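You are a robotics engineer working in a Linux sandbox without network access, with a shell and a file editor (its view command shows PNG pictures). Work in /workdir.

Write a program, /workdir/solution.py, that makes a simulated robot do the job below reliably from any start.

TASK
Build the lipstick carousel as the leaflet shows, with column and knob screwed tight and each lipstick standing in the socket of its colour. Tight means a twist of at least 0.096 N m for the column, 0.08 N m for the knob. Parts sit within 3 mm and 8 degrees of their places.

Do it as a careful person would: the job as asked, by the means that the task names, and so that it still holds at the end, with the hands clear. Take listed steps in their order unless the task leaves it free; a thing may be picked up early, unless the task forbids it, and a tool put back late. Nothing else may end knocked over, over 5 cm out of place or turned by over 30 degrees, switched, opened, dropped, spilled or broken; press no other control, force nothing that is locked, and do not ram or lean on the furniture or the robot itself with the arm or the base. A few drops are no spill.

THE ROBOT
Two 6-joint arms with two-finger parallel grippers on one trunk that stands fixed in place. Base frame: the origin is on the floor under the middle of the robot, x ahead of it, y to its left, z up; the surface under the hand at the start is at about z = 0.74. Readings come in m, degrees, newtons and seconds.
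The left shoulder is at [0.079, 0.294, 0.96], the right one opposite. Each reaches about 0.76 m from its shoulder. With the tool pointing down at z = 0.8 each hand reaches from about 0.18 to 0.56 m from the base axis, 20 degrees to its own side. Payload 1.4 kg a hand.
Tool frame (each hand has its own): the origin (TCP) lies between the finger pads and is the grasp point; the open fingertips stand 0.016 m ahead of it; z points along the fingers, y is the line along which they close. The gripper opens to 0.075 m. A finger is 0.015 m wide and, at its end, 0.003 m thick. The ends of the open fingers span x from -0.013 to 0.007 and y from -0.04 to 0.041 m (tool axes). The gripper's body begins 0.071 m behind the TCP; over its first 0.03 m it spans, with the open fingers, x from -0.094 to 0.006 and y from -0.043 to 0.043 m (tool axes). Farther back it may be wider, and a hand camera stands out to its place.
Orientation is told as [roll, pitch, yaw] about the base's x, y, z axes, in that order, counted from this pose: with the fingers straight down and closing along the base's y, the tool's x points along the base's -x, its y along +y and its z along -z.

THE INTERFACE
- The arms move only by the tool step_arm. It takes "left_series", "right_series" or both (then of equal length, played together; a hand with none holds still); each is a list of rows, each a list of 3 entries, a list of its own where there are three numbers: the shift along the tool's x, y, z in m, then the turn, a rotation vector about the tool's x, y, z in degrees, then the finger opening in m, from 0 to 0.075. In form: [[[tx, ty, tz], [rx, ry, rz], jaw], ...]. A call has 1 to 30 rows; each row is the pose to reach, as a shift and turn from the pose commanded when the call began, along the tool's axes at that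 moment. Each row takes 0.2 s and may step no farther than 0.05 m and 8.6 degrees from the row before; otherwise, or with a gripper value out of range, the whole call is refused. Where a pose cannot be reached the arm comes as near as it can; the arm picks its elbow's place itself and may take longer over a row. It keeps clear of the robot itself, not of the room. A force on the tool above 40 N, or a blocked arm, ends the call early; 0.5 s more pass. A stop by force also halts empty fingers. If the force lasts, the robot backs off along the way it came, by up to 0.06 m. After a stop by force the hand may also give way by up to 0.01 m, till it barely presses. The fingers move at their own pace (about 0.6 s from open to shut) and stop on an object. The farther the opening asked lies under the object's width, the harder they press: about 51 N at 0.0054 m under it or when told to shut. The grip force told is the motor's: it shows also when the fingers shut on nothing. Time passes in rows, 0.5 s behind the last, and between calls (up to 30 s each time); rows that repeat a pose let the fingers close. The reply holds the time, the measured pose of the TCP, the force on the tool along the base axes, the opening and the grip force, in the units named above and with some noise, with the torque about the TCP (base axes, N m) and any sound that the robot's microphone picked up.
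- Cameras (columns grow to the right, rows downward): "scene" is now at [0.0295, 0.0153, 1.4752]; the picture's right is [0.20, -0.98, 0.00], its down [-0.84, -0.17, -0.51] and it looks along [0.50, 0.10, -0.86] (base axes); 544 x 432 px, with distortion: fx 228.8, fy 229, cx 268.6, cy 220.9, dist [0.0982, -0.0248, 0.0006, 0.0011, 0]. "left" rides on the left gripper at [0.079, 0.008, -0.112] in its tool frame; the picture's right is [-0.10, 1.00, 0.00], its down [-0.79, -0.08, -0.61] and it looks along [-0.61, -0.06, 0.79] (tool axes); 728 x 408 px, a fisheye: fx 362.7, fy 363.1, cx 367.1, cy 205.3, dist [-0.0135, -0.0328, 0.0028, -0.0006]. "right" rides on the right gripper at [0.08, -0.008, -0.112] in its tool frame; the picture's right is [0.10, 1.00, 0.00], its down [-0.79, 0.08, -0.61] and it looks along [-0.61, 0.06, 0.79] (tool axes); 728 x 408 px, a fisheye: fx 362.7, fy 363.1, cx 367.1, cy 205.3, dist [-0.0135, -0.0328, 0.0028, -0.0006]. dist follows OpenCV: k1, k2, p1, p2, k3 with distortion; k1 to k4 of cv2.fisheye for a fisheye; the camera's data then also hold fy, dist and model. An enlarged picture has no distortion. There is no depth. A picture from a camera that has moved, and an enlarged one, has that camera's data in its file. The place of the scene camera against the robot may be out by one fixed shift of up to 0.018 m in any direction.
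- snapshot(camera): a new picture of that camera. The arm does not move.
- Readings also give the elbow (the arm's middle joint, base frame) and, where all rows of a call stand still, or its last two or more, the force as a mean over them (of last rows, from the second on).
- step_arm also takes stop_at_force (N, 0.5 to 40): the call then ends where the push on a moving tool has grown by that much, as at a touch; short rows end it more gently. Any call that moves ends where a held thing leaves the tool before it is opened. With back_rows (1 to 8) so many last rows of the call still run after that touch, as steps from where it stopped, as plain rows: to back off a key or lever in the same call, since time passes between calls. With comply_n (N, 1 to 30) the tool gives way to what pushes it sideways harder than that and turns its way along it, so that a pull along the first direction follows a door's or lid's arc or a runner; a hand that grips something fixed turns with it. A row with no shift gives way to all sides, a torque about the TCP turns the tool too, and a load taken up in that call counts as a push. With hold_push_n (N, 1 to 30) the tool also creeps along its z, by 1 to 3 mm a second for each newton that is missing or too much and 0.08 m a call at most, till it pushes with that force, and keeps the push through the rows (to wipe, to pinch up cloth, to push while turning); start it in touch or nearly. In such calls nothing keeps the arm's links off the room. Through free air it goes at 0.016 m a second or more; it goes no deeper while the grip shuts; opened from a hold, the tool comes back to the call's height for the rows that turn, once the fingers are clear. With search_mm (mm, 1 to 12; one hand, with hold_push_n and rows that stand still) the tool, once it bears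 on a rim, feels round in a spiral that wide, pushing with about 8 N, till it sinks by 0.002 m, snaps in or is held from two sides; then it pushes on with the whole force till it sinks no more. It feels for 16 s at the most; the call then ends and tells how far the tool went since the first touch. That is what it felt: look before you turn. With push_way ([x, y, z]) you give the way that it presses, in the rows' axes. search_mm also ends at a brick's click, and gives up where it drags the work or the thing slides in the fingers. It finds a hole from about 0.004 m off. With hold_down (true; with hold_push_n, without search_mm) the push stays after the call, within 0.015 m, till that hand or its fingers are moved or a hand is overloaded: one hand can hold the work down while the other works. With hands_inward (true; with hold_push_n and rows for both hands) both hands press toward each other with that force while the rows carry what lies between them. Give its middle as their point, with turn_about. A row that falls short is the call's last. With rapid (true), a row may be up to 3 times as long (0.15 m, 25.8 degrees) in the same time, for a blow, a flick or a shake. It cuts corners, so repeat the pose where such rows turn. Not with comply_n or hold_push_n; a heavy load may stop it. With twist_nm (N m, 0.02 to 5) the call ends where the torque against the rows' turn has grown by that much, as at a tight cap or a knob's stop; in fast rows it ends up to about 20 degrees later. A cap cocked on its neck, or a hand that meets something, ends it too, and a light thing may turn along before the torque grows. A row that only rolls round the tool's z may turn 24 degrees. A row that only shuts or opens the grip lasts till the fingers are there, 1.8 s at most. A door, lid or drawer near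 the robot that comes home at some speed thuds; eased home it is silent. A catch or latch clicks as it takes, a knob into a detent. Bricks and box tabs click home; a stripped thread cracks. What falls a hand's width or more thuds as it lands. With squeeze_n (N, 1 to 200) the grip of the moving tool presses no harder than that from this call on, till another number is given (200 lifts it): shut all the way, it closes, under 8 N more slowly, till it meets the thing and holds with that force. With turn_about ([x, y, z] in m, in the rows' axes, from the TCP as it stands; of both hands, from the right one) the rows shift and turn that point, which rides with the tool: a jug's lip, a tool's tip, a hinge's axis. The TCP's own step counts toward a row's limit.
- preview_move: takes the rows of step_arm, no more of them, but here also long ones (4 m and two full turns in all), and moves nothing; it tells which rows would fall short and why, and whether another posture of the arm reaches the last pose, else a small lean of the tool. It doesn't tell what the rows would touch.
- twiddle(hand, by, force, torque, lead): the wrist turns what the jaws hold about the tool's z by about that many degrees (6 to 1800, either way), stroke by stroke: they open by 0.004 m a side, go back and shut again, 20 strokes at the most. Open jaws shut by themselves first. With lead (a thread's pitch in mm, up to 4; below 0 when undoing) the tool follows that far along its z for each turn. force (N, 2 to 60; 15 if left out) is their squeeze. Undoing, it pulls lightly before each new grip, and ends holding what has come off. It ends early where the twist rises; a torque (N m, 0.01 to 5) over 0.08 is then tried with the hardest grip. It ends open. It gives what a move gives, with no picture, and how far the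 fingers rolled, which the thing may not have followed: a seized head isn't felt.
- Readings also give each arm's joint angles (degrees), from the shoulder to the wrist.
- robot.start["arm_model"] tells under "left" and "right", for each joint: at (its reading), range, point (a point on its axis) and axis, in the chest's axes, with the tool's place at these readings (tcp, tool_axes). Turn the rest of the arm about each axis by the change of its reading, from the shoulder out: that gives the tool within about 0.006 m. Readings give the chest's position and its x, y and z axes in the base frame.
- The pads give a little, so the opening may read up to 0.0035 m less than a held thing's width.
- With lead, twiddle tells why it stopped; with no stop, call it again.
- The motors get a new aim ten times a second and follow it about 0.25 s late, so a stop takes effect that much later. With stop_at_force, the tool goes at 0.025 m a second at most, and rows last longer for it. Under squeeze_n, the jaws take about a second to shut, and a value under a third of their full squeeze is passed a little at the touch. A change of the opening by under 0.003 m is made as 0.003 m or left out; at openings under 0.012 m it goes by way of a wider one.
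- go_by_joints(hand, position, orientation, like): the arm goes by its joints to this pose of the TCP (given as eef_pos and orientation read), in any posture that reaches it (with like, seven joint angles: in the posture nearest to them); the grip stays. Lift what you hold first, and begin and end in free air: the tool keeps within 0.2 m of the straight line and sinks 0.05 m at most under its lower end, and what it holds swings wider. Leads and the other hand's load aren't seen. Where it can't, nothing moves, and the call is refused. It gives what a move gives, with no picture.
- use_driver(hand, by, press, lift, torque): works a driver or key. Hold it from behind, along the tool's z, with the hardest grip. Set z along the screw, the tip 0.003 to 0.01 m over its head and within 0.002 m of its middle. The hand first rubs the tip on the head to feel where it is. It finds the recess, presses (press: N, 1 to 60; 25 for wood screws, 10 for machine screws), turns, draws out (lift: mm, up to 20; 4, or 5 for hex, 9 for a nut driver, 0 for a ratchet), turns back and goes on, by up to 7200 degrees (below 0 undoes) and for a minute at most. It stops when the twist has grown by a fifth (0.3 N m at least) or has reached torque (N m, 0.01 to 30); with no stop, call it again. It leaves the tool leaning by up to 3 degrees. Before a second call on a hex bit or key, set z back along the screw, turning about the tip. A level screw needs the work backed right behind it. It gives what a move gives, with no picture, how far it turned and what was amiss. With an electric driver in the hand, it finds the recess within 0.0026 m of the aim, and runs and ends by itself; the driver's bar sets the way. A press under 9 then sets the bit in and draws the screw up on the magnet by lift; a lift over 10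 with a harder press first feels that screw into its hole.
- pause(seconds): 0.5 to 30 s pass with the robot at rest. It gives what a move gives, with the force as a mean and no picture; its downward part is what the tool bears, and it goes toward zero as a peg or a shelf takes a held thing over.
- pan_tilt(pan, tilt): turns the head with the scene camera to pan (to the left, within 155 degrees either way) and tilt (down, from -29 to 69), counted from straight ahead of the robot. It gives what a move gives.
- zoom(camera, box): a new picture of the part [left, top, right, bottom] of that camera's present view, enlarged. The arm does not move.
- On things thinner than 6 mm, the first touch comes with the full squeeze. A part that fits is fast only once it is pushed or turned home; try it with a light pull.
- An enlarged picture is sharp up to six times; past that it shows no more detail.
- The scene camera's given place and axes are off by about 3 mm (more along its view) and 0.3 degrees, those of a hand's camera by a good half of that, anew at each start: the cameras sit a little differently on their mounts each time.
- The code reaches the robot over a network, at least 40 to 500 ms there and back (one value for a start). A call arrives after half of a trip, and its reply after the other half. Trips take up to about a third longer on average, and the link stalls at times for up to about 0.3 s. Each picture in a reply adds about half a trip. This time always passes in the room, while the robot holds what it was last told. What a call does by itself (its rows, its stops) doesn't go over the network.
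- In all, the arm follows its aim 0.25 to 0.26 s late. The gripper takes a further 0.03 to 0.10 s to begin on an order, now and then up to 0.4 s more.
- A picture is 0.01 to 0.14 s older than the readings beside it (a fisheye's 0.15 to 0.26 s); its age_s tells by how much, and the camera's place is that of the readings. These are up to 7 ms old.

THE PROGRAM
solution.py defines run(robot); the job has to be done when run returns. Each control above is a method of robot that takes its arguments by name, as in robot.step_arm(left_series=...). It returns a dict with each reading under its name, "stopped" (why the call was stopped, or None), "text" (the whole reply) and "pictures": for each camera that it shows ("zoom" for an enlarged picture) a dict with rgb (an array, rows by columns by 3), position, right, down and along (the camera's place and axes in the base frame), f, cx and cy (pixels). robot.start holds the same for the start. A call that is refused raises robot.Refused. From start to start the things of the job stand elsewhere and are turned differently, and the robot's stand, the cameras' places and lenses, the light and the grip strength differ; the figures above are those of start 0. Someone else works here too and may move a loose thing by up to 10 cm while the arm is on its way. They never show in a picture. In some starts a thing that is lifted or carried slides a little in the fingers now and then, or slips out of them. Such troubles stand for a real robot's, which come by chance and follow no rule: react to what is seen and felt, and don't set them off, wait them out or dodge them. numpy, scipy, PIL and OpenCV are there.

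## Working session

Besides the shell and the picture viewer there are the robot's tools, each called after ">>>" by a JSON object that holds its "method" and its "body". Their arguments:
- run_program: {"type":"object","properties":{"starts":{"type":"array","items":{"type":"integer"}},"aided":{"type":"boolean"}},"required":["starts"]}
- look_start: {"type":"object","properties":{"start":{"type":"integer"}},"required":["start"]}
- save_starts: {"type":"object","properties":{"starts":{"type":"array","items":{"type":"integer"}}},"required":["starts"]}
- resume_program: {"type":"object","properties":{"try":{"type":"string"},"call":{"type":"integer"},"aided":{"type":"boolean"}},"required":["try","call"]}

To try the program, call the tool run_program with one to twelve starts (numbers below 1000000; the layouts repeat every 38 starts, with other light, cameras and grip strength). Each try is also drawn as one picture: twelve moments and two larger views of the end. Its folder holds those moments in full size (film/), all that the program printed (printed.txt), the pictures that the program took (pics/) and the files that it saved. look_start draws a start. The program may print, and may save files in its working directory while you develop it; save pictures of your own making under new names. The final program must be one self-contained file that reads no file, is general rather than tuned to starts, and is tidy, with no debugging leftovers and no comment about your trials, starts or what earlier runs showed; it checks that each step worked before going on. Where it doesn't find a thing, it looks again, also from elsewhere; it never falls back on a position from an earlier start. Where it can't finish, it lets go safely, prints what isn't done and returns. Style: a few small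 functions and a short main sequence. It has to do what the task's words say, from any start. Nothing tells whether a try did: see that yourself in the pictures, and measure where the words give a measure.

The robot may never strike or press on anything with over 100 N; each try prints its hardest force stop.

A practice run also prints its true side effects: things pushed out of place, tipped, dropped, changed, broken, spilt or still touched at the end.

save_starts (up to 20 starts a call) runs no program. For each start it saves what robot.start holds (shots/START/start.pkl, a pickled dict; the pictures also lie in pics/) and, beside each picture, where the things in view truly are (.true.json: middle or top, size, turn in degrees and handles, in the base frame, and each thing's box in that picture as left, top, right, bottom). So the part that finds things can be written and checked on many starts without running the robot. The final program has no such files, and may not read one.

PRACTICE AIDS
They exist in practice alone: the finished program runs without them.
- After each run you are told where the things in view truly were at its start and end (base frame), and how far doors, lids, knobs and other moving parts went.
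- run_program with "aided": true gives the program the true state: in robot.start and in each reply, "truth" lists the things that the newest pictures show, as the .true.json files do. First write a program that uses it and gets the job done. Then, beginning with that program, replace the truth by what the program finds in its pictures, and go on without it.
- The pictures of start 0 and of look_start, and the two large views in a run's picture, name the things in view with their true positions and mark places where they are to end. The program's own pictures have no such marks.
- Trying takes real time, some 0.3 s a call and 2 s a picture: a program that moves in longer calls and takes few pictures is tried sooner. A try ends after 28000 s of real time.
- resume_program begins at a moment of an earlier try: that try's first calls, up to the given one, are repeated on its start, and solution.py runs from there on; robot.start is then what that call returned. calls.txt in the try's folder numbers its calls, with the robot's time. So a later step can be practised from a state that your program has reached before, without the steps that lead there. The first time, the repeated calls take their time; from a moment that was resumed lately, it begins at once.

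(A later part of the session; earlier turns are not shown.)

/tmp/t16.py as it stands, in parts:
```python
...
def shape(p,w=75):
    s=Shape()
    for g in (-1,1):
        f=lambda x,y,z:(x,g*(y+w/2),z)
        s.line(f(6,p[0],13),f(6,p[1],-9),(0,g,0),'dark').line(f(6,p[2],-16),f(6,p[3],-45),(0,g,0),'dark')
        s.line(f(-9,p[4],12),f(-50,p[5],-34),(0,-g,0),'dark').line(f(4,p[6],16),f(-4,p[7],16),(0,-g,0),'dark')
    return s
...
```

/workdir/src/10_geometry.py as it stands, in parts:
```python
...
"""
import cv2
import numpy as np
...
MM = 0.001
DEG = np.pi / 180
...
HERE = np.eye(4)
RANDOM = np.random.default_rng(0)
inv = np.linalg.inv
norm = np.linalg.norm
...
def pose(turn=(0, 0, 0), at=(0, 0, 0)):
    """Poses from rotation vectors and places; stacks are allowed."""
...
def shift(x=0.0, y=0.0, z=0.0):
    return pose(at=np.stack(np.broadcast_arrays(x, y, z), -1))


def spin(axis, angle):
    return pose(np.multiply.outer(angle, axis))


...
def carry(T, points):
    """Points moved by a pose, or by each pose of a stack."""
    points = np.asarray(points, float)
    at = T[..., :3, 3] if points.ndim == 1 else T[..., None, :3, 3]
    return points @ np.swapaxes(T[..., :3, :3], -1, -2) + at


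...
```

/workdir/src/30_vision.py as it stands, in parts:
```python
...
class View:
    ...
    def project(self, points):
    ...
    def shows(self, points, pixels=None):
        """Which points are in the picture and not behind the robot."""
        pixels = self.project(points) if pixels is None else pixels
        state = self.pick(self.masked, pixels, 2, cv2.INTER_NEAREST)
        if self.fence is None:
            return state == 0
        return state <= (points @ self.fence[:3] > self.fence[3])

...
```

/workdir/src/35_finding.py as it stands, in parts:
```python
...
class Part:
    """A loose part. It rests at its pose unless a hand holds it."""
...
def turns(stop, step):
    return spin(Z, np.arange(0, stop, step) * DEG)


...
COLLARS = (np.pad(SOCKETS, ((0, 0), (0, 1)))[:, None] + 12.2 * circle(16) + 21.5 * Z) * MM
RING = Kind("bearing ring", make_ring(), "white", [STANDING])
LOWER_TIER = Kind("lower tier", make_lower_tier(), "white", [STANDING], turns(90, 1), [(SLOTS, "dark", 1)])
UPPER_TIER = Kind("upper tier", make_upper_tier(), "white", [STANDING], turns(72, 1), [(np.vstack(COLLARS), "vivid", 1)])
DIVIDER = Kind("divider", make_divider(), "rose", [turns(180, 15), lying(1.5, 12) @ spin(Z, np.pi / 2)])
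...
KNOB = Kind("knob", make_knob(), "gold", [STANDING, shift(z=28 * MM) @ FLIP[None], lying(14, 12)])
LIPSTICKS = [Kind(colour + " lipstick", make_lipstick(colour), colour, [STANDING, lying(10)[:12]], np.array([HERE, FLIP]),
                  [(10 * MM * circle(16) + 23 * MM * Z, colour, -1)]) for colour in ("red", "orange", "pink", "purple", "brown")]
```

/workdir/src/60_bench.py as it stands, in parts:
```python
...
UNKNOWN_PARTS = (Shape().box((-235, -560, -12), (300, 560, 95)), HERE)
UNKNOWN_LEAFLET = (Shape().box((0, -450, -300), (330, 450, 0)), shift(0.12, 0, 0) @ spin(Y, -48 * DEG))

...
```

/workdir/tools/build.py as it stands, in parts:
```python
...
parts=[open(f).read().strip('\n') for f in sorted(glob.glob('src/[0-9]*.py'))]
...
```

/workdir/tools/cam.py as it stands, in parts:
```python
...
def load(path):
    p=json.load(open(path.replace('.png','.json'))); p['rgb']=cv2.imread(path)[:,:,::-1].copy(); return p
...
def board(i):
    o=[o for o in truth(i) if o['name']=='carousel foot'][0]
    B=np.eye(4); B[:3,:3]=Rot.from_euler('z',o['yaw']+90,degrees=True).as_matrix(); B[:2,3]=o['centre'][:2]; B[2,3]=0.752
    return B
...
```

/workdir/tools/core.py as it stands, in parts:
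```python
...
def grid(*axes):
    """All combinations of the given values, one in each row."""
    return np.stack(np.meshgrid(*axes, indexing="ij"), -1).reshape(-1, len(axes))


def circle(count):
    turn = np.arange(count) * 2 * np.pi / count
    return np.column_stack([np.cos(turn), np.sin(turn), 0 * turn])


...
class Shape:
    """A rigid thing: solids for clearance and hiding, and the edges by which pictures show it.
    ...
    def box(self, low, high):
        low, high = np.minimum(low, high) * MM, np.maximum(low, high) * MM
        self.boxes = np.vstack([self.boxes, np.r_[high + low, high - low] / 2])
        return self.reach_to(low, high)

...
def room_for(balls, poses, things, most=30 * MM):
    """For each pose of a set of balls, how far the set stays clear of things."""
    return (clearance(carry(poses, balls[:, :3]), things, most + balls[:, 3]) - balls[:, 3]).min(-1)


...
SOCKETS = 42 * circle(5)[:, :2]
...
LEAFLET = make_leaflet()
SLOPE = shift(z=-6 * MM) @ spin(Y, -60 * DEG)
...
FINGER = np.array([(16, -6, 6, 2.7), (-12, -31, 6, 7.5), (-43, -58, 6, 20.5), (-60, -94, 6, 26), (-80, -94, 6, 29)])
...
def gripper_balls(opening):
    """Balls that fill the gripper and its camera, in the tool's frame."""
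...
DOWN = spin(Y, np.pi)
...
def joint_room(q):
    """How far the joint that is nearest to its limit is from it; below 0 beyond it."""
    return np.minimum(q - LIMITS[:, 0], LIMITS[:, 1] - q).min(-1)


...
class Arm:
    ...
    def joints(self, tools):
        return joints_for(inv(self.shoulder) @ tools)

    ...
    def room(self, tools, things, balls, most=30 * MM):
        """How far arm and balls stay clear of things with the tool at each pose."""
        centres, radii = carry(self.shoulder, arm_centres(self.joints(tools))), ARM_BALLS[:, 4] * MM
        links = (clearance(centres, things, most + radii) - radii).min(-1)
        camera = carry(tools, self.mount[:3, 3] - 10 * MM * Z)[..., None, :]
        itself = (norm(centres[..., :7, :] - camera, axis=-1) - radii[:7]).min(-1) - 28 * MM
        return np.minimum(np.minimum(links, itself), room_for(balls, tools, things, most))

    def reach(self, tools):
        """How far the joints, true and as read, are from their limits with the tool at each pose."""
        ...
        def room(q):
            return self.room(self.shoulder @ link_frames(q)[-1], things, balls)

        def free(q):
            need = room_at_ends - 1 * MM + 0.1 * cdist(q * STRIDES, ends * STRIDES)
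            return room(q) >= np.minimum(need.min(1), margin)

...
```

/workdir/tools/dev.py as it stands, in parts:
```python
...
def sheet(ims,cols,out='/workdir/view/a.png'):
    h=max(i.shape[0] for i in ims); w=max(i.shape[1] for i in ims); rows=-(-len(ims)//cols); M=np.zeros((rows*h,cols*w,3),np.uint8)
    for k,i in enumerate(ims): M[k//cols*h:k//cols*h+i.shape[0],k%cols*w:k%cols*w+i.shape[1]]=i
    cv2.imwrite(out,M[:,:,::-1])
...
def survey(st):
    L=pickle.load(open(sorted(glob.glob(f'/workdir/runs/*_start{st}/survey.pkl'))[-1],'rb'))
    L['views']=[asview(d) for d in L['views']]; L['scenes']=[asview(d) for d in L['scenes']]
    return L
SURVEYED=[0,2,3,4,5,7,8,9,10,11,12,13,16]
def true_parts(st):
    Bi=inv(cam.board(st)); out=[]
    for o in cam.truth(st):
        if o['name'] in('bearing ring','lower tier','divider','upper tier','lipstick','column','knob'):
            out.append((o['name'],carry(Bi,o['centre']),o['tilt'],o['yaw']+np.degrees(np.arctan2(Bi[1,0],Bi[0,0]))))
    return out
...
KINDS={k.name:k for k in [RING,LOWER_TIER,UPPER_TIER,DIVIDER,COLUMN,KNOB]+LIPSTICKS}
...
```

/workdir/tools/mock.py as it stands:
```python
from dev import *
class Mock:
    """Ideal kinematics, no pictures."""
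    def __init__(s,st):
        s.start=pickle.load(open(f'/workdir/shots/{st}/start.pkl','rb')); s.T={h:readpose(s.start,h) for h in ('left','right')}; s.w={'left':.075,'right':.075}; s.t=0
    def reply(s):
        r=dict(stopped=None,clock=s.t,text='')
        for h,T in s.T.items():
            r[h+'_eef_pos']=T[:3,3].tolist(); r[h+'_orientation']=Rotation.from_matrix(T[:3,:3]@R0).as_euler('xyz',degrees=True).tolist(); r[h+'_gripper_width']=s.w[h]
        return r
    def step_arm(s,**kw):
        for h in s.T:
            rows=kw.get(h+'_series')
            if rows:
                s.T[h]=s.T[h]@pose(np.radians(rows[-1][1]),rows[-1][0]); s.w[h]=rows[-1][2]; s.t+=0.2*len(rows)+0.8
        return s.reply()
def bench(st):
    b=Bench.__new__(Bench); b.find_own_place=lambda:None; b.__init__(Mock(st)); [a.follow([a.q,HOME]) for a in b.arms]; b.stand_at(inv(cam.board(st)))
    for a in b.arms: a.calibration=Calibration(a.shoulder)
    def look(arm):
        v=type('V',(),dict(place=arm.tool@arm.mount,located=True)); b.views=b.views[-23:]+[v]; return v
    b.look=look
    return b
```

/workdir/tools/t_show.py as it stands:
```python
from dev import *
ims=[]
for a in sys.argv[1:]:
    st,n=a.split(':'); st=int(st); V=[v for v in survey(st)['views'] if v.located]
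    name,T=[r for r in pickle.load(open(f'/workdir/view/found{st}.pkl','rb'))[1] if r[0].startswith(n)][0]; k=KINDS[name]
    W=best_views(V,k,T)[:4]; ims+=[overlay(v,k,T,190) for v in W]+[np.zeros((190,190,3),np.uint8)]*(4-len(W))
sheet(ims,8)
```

```bash
cd /workdir && export PYTHONPATH=$PYTHONPATH:/workdir/tools OMP_NUM_THREADS=1
cat > src/55_grips.py <<'E'
# ---------------------------------------------------------------- choosing grips

SPARE = 12 * MM
BACK = shift(z=-50 * MM)
NO_WAY = -99.0
# Where a part may be pinched: the width there, from and to which height, the ways round its
# axis (None for any), and how far to either side of the axis; in millimetres and degrees.
HOLDS = {
    "bearing ring": [(48, 0, 8, None, 0)],
    "lower tier": [(28, 15, 29.5, None, 0)],
    "divider": [(3, 25, 60, (0, 180), 14), (50, 15, 60, (90, 270), 0)],
    "column": [(25, 8, 50, None, 0), (10, 52, 85, None, 0)],
    "upper tier": [(25, 6, 23.5, None, 0)],
    "knob": [(27, 11.5, 24.3, None, 0), (19.6, 0, 8, None, 0)],
    "lipstick": [(20, 27, 72, None, 0), (20, 0, 20, None, 0)],
}
GRIP = np.dtype([("tool", float, (4, 4)), ("width", float), ("merit", float)])


def pad_contact(tools, low, high):
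    """The length of the z axis between two heights that lies well within the pads."""
    x, _, z = np.moveaxis(carry(inv(tools), np.outer(np.linspace(low, high, 40), Z)), -1, 0) / MM
    slant = np.interp(-z, -FINGER[:, 0], FINGER[:, 1])
    return ((z < 15) & (z > -12) & (x < 4.5) & (x > slant + 1.5)).mean(-1) * (high - low)


@functools.cache
def grips_for(kind, count=9000):
    """Many ways to pinch a part: poses of the tool in the part's frame, with their merits."""
    found = []
    for width, low, high, ways, aside in HOLDS["lipstick" if kind in LIPSTICKS else kind.name]:
        around = RANDOM.uniform(0, 360, count) if ways is None else RANDOM.choice(ways, count)
        most = 65 if kind.size > 40 * MM and ways is None else 180
        tools = (spin(Z, around * DEG) @ shift(z=RANDOM.uniform(low, high, count) * MM) @ DOWN
                 @ spin(Y, RANDOM.uniform(-most, most, count) * DEG)
                 @ shift(RANDOM.uniform(-2, 3, count) * MM, 0, RANDOM.uniform(-14, -3, count) * MM))
        contact = pad_contact(tools, low * MM, high * MM)
        tools = shift(RANDOM.uniform(-aside, aside, count) * MM) @ tools
        itself, width = [(kind.shape, HERE)], width * MM
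        shut = room_for(gripper_balls(width + 2 * MM), tools, itself, 3 * MM)
        opened = np.minimum(*(room_for(gripper_balls(width + SPARE), tools @ shift(z=-back * MM), itself, 5 * MM)
                              for back in (0, 15)))
        grips = np.zeros(count, GRIP)
        grips["tool"], grips["width"] = tools, width
        grips["merit"] = liking(contact, 3.5 * MM, 16 * MM, 2) + liking(opened, 1.5 * MM, 4.5 * MM) - 0.5 * len(found)
        found.append(grips[(grips["merit"] > NO_WAY / 2) & (shut > 0.4 * MM)])
    return np.concatenate(found)


def liking(value, least, ample, weight=1):
    """0 where a value is ample, falling as it gets less, and NO_WAY below the least."""
    return np.where(value < least, NO_WAY, weight * np.log(np.clip(value, least, ample) / ample))


def access(arm, grips, places, things, rise, budget=2500):
    """For each grip, the best of the places of its part for this arm, and its merit there.

    The open hand has to come and go along its fingers, and the shut one by the rise from above.
    """
    tools = places @ grips["tool"][:, None]
    merits = np.full(tools.shape[:2], NO_WAY)
    tries = np.argwhere(joint_room(arm.joints(tools)) > 1.5 * DEG)
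    tools, grips = tools[tuple(tries.T)], grips[tries[:, 0]]
    ways = np.stack([tools, tools @ shift(z=-22 * MM), tools @ BACK, shift(z=rise / 2) @ tools, shift(z=rise) @ tools])
    merit = grips["merit"] + liking(joint_room(arm.joints(ways[::2])).min(0), 1.5 * DEG, 12 * DEG)
    merit -= 0.5 * np.arccos(np.clip(-tools[:, 2, 2], -1, 1)) ** 2
    chosen = np.argsort(RANDOM.uniform(0, 1.5, len(merit)) - merit)[:budget]
    for width in set(grips["width"][chosen]):
        balls = gripper_balls(width + SPARE)
        left, fingers, body = chosen[grips["width"][chosen] == width], 9.0, 9.0
        for way in ways:
            fingers = np.minimum(fingers, room_for(balls[balls[:, 2] > -25 * MM], way[left], things, 4 * MM))
            body = np.minimum(body, arm.room(way[left], things, balls[balls[:, 2] <= -25 * MM], 15 * MM))
            good = (fingers > 0.4 * MM) & (body > 3 * MM) & (merit[left] > NO_WAY / 2)
            left, fingers, body = left[good], fingers[good], body[good]
        merits[tuple(tries[left].T)] = (merit[left] + liking(fingers, 0.4 * MM, 4 * MM) + liking(body, 3 * MM, 15 * MM)
                                        + liking(arm.reach(ways[::2, left]).min(0), 1 * DEG, 3 * DEG))
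    return merits.argmax(1), merits.max(1)


def usable(arm, grips, places, things, rise):
    """Those of the grips that suit one of the places, with their merits lowered by how well."""
    best, merits = access(arm, grips, places, things, rise)
    grips = grips.copy()
    grips["merit"] = merits
    return grips[merits > NO_WAY / 2], places[best[merits > NO_WAY / 2]]
E
sed -i 's/^import cv2$/import functools\n\nimport cv2/' src/10_geometry.py
python3 - <<'E'
s=open('/workdir/src/60_bench.py').read()
s=s.replace("UNKNOWN_LEAFLET = (Shape().box((0, -450, -300), (330, 450, 0)), shift(0.12, 0, 0) @ spin(Y, -48 * DEG))","UNKNOWN_LEAFLET = (Shape().box((0, -400, -300), (300, 400, 0)), shift(0.115) @ SLOPE)")
open('/workdir/src/60_bench.py','w').write(s)
E
python3 tools/build.py; cat >> tools/mock.py <<'E'
def layout(st):
    b=bench(st); leaf,res=pickle.load(open(f'/workdir/view/found{st}.pkl','rb')); b.leaflet=(LEAFLET,leaf); tp=true_parts(st); b.unknown=[]
    for n,T in res:
        p=Part(KINDS[n]); p.pose=T.copy(); p.rests=True
        c=min([q[1] for q in tp if q[0] in n],key=lambda c:norm(c-p.middle))
        if norm(c-p.middle)>.003: p.pose[:3,3]+=c-p.middle
        b.parts.append(p)
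    return b
E
cat > /tmp/t12.py <<'E'
from mock import *
t=time.process_time()
print({k.name[:5]:len(grips_for(k)) for k in list(KINDS.values())[:7]},time.process_time()-t)
AR=turns(360,15)
for st in ([int(a) for a in sys.argv[1:]] or SURVEYED):
    b=layout(st); t=time.process_time(); s=''; P=lambda n:[p for p in b.parts if n in p.kind.name]
    low,up=P('lower')[0],P('upper')[0]; free=list(range(4))
    for p in P('ring')+[low]+P('divider')+P('column')+[up]+P('knob')+P('lipstick'):
        n=p.kind.name
        if n=='divider': goals=np.array([low.pose@spin(Z,k*np.pi/2)@shift(.044,0,.005)@f for k in free for f in turns(360,180)]); rise=.035
        elif 'lipstick' in n: goals=up.pose@shift(*SOCKETS[LIPSTICKS.index(p.kind)]*MM,.005)@AR; rise=.04
        else: z,rise={'bearing ring':(14,.07),'lower tier':(22,.065),'column':(52,.035),'upper tier':(102,.055),'knob':(126,.03)}[n]; goals=shift(z=z*MM)@AR
        things=b.things(but=[p]+b.arms); best=(NO_WAY,); cnt=''
        for arm in b.arms:
            g,_=usable(arm,grips_for(p.kind),p.pose[None],things,.035); cnt+='p' if len(g) else '-'
            if len(g): g,pl=usable(arm,g,goals,things,rise)
            if len(g) and g['merit'].max()>best[0]: i=g['merit'].argmax(); best=(g['merit'][i],arm,g[i],pl[i])
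        tl=lambda T:round(np.degrees(np.arccos(-T[2,2])))
        if len(best)>1:
            s+=f" {n[:3]} {best[1].side[0]}{best[0]:.1f}/{tl(p.pose@best[2]['tool'])}/{tl(best[3]@best[2]['tool'])}"; p.pose=best[3]
        else: s+=f' {n[:3]} NONE{cnt}{180-tl(p.pose)}'; p.pose=goals[0]
        if n=='divider': free.remove(min(free,key=lambda k:norm(carry(low.pose@spin(Z,k*np.pi/2),[.044,0,0])-p.pose[:3,3])))
    print(st,s,'cpu %.0f'%(time.process_time()-t))
E
cp /tmp/t12.py tools/t_plan.py; (python3 /tmp/t12.py 0 2 3 4 5 7 > /tmp/o1 2>&1 & python3 /tmp/t12.py 8 9 10 11 12 13 16 > /tmp/o2 2>&1; wait; cat /tmp/o1 /tmp/o2)
```

```text
1392 lines
{'beari': 8831, 'lower': 3019, 'upper': 2321, 'divid': 17928, 'colum': 15420, 'knob': 10453, 'red l': 17855} 2.2245086689999995
0  bea l-3.9/16/34 low l-0.2/0/0 div l-0.0/0/0 div l-0.0/0/0 div l-0.0/5/5 div l-0.0/4/4 col NONE--90 upp r-0.6/28/28 kno l-0.5/11/11 red l-0.1/17/17 ora NONEp-90 pur l-0.0/8/8 bro NONEpp90 pin l-0.2/23/23 cpu 11
2  bea l-3.9/2/2 low l-0.2/0/0 div l-0.0/0/0 div l-0.0/0/0 div l-0.0/3/3 div l-0.0/2/2 col r-2.1/30/60 upp r-0.5/5/14 kno l-0.6/21/21 red NONE--90 ora l-0.1/16/16 pin l-0.0/9/9 pur NONEpp90 bro r-0.1/19/19 cpu 12
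3  bea l-3.1/3/3 low l-0.2/0/0 div l-0.0/0/0 div l-0.0/0/0 div l-0.0/0/0 div l-0.0/0/0 col NONE--90 upp r-0.6/28/28 kno l-0.5/6/6 red l-0.0/10/10 ora l-0.0/5/5 pin l-0.0/5/5 pur l-0.0/4/4 bro l-0.0/11/11 cpu 13
4  bea l-4.2/20/20 low l-0.2/12/12 div l-0.0/6/6 div l-0.0/6/6 div l-0.1/18/18 div l-0.1/15/15 col NONEpp90 upp r-0.6/23/32 kno NONE--0 red l-0.2/25/25 ora r-4.1/25/66 pur l-6.5/23/87 pin l-0.1/16/16 bro r-1.3/33/84 cpu 9
5  bea r-3.4/6/6 low l-0.2/0/0 div l-0.0/0/0 div l-0.0/0/0 div l-0.0/6/6 div l-0.0/6/6 col NONE--90 upp r-0.5/14/14 kno r-0.5/11/11 red r-0.2/23/23 ora r-0.1/19/19 pin NONE-p85 pur NONE-p90 bro r-0.1/14/14 cpu 12
7  bea r-3.9/7/7 low l-1.4/47/47 div r-0.0/11/11 div r-0.1/21/21 div r-0.4/35/35 div r-0.7/27/27 col r-0.6/39/51 upp r-0.5/7/14 kno r-0.5/15/15 red r-0.0/12/12 ora r-1.3/20/71 pin r-0.1/15/15 pur r-0.0/10/10 bro NONE-p90 cpu 10
{'beari': 8831, 'lower': 3019, 'upper': 2321, 'divid': 17928, 'colum': 15420, 'knob': 10453, 'red l': 17855} 2.354866559
8  bea l-4.6/44/44 low l-0.2/0/0 div l-0.0/0/0 div l-0.0/0/0 div l-0.0/0/0 div l-0.0/0/0 col NONE--90 upp r-0.6/20/20 kno l-0.5/7/7 red NONE--90 ora l-0.1/20/20 pin l-0.0/13/13 pur NONEpp90 bro l-0.1/13/13 cpu 12
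9  bea l-3.2/3/3 low l-0.2/0/0 div l-0.0/5/5 div l-0.0/4/4 div l-0.0/11/11 div l-0.0/9/9 col l-1.9/30/60 upp r-0.7/32/32 kno NONEpp180 red l-0.2/26/26 ora l-0.3/32/32 pin r-0.2/25/24 pur NONE--90 bro NONEpp90 cpu 10
10  bea l-3.1/1/1 low l-0.2/0/0 div l-0.0/0/0 div l-0.0/0/0 div l-0.0/2/2 div l-0.0/1/1 col l-5.9/42/64 upp r-0.7/32/32 kno NONEpp180 red l-0.0/11/11 ora r-0.4/38/38 pin NONEpp90 pur l-0.0/10/10 bro l-0.1/20/20 cpu 10
11  bea l-3.7/26/26 low l-0.3/15/15 div l-0.1/13/13 div l-0.1/20/20 div l-0.2/22/22 div l-0.2/24/24 col l-1.6/47/43 upp r-1.0/42/42 kno NONE--0 red l-5.4/42/48 ora l-0.3/29/29 pur l-0.1/20/20 bro l-0.5/41/41 pin l-3.0/32/58 cpu 8
12  bea l-3.8/10/10 low l-0.2/0/0 div l-0.0/0/0 div l-0.0/0/0 div l-0.0/5/5 div l-0.0/4/4 col l-4.5/36/62 upp r-0.6/28/28 kno l-0.5/12/12 red l-0.2/27/27 ora NONEpp90 pin NONEpp90 pur l-0.0/9/9 bro r-3.6/42/83 cpu 10
13  bea l-3.2/3/3 low l-0.2/0/0 div l-0.0/0/0 div l-0.0/0/0 div l-0.0/0/0 div l-0.0/0/0 col NONEp-90 upp r-0.6/26/26 kno NONEpp180 red NONE--90 ora l-0.0/10/10 pin NONEpp90 pur l-0.0/11/11 bro NONE-p75 cpu 10
16  bea l-3.5/2/3 low l-0.3/15/15 div l-0.0/3/3 div l-0.0/3/3 div l-0.0/7/7 div l-0.0/10/10 col l-0.0/7/7 upp l-0.9/37/37 kno NONEpp180 red l-0.6/45/45 ora l-0.1/15/15 pin r-0.4/38/38 pur l-0.8/45/45 bro l-0.2/26/26 cpu 10
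```

```bash
cd /workdir && export PYTHONPATH=$PYTHONPATH:/workdir/tools OMP_NUM_THREADS=1 && cat > /tmp/t13.py <<'E'
from mock import *
for a in sys.argv[1:]:
    st,n=a.split(':'); b=layout(int(st)); p=[p for p in b.parts if p.kind.name.startswith(n)][0]
    things=b.things(but=[p]+b.arms); names=['board','room','stand','leaflet']+[q.kind.name[:5] for q in b.parts if q is not p]
    print(a,p.middle/MM,p.pose[:3,2],'base',carry(inv(b.base),p.middle))
    G=grips_for(p.kind)
    for arm in b.arms:
        T=p.pose@G['tool']; ok=(joint_room(arm.joints(T))>1.5*DEG)&(joint_room(arm.joints(T@BACK))>1.5*DEG)&(T[:,2,2]<-.5); T=T[ok]; w=G['width'][ok]; T=T[w==w[0]] if len(w) else T
        if not len(T): print('  none'); continue
        balls=gripper_balls(w[0]+SPARE); f=balls[:,2]>-.025
        F=np.array([room_for(balls[f],T,[t])>.0004 for t in things]); B=np.array([arm.room(T,[t],balls[~f])>.003 for t in things])
        print('  ',arm.side,len(T),'fingers',F.all(0).sum(),{n:int(x) for n,x in zip(names,F.sum(1)) if x<len(T)},'body',B.all(0).sum(),{n:int(x) for n,x in zip(names,B.sum(1)) if x<len(T)},'both',(F.all(0)&B.all(0)).sum(),'usable',len(usable(arm,G,p.pose[None],things,.035)[0]))
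E
python3 /tmp/t13.py 2:red 0:col 3:col 5:col 4:kno 9:pur 13:red 8:col
```

```text
2:red [-148.45   36.98   -1.65] [-1.   -0.05 -0.  ] base [0.23 0.08 0.75]
   left 1559 fingers 190 {'board': 1294, 'room': 216, 'stand': 1457} body 31 {'board': 1231, 'room': 1148, 'stand': 280, 'divid': 1554, 'beari': 1510} both 5 usable 5
   right 1471 fingers 189 {'board': 1289, 'room': 208, 'stand': 1359} body 8 {'board': 1198, 'room': 1049, 'stand': 193, 'colum': 1470} both 3 usable 3
0:col [-40.23  90.9   12.27] [ 0.73 -0.68 -0.  ] base [0.39 0.18 0.76]
   left 6 fingers 1 {'board': 1} body 0 {'board': 0} both 0 usable 0
   right 407 fingers 8 {'board': 8, 'room': 383} body 63 {'board': 63, 'room': 304, 'divid': 395, 'red l': 406, 'beari': 404} both 3 usable 8
3:col [ -94.11 -107.09   12.2 ] [-0.85 -0.53  0.  ] base [0.29 0.03 0.76]
   left 759 fingers 121 {'board': 132, 'room': 729, 'orang': 715, 'purpl': 758} body 0 {'board': 719, 'room': 544, 'stand': 43, 'red l': 757, 'orang': 343, 'purpl': 639} both 0 usable 0
   right 602 fingers 84 {'board': 91, 'room': 591, 'orang': 527, 'purpl': 510} body 0 {'board': 601, 'room': 556, 'stand': 60, 'red l': 504, 'orang': 226, 'purpl': 342, 'brown': 593} both 0 usable 0
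5:col [-105.01 -142.98   12.19] [-0.96  0.28  0.  ] base [ 0.27 -0.15  0.76]
   left 492 fingers 156 {'board': 156, 'room': 485, 'purpl': 490, 'knob': 484} body 0 {'board': 490, 'room': 459, 'stand': 1, 'purpl': 479} both 0 usable 0
   right 838 fingers 240 {'board': 259, 'room': 799, 'purpl': 806, 'knob': 830} body 1 {'board': 823, 'room': 588, 'stand': 23, 'purpl': 470} both 0 usable 0
4:kno [ 98.22 -14.09  13.95] [ 0. -0.  1.] base [0.58 0.03 0.77]
   left 333 fingers 320 {'board': 320} body 155 {'board': 224, 'room': 291, 'divid': 272, 'red l': 307, 'purpl': 324, 'colum': 324, 'beari': 326} both 152 usable 143
   right 194 fingers 188 {'board': 188} body 78 {'board': 112, 'room': 163, 'red l': 145, 'colum': 173} both 77 usable 72
9:pur [142.57  -7.39  -1.85] [1.   0.05 0.01] base [0.62 0.08 0.75]
   left 382 fingers 36 {'board': 282, 'room': 39, 'leaflet': 370} body 55 {'board': 69, 'room': 306, 'leaflet': 380, 'divid': 368, 'orang': 380} both 2 usable 1
   right 127 fingers 7 {'board': 84, 'room': 7, 'leaflet': 123} body 18 {'board': 22, 'room': 88, 'leaflet': 122, 'orang': 100} both 0 usable 0
13:red [-143.63   23.16   -1.71] [-0.98 -0.18  0.  ] base [0.24 0.11 0.75]
   left 1643 fingers 188 {'board': 1281, 'room': 219, 'stand': 1559} body 37 {'board': 1275, 'room': 1203, 'stand': 333, 'divid': 1638, 'beari': 1472, 'knob': 1537} both 9 usable 9
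   right 1025 fingers 110 {'board': 803, 'room': 120, 'stand': 958} body 8 {'board': 799, 'room': 823, 'stand': 169, 'knob': 921} both 0 usable 0
8:col [88.83 40.69 12.66] [-0.11 -0.99 -0.  ] base [0.47 0.13 0.76]
   left 194 fingers 11 {'board': 11, 'room': 183} body 6 {'board': 6, 'room': 120, 'red l': 177, 'orang': 145, 'brown': 171} both 5 usable 11
   right 389 fingers 141 {'board': 148, 'room': 388, 'divid': 349} body 123 {'board': 164, 'room': 341, 'divid': 384, 'orang': 383} both 61 usable 81
```

```bash
cd /workdir && export PYTHONPATH=$PYTHONPATH:/workdir/tools OMP_NUM_THREADS=1 && cat > /tmp/t14.py <<'E'
from dev import *
ims=[]
C=[]
for st in (2,3,5,8,13,0,7,12):
    L=survey(st); B=inv(cam.board(st))
    P=carry(B,grid([.165],np.linspace(-.42,.42,60),[.89]))
    for v in L['views']:
        if v.located: C.append((v.shows(P).sum(),carry(inv(B),v.place[:3,3])[0],st,v,B))
C.sort(key=lambda c:-c[0]*(c[1]-.1))
for n,x,st,v,B in C[:4]:
    im=(255*(v.rgb/255.)**.45).astype(np.uint8); print(st,n,carry(inv(B),v.place[:3,3]))
    for z,col in((.89,(0,255,0)),(.87,(255,0,0))):
        for u in v.project(carry(B,grid([.165],np.linspace(-.42,.42,60),[z]))): cv2.circle(im,tuple(u.round().astype(int).tolist()),1,col,-1)
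    ims.append(im)
sheet(ims,2)
E
python3 /tmp/t14.py
```

```text
7 45 [ 0.34 -0.33  1.05]
12 21 [ 0.43 -0.17  1.01]
12 30 [0.27 0.21 1.01]
0 13 [ 0.49 -0.14  1.02]
```

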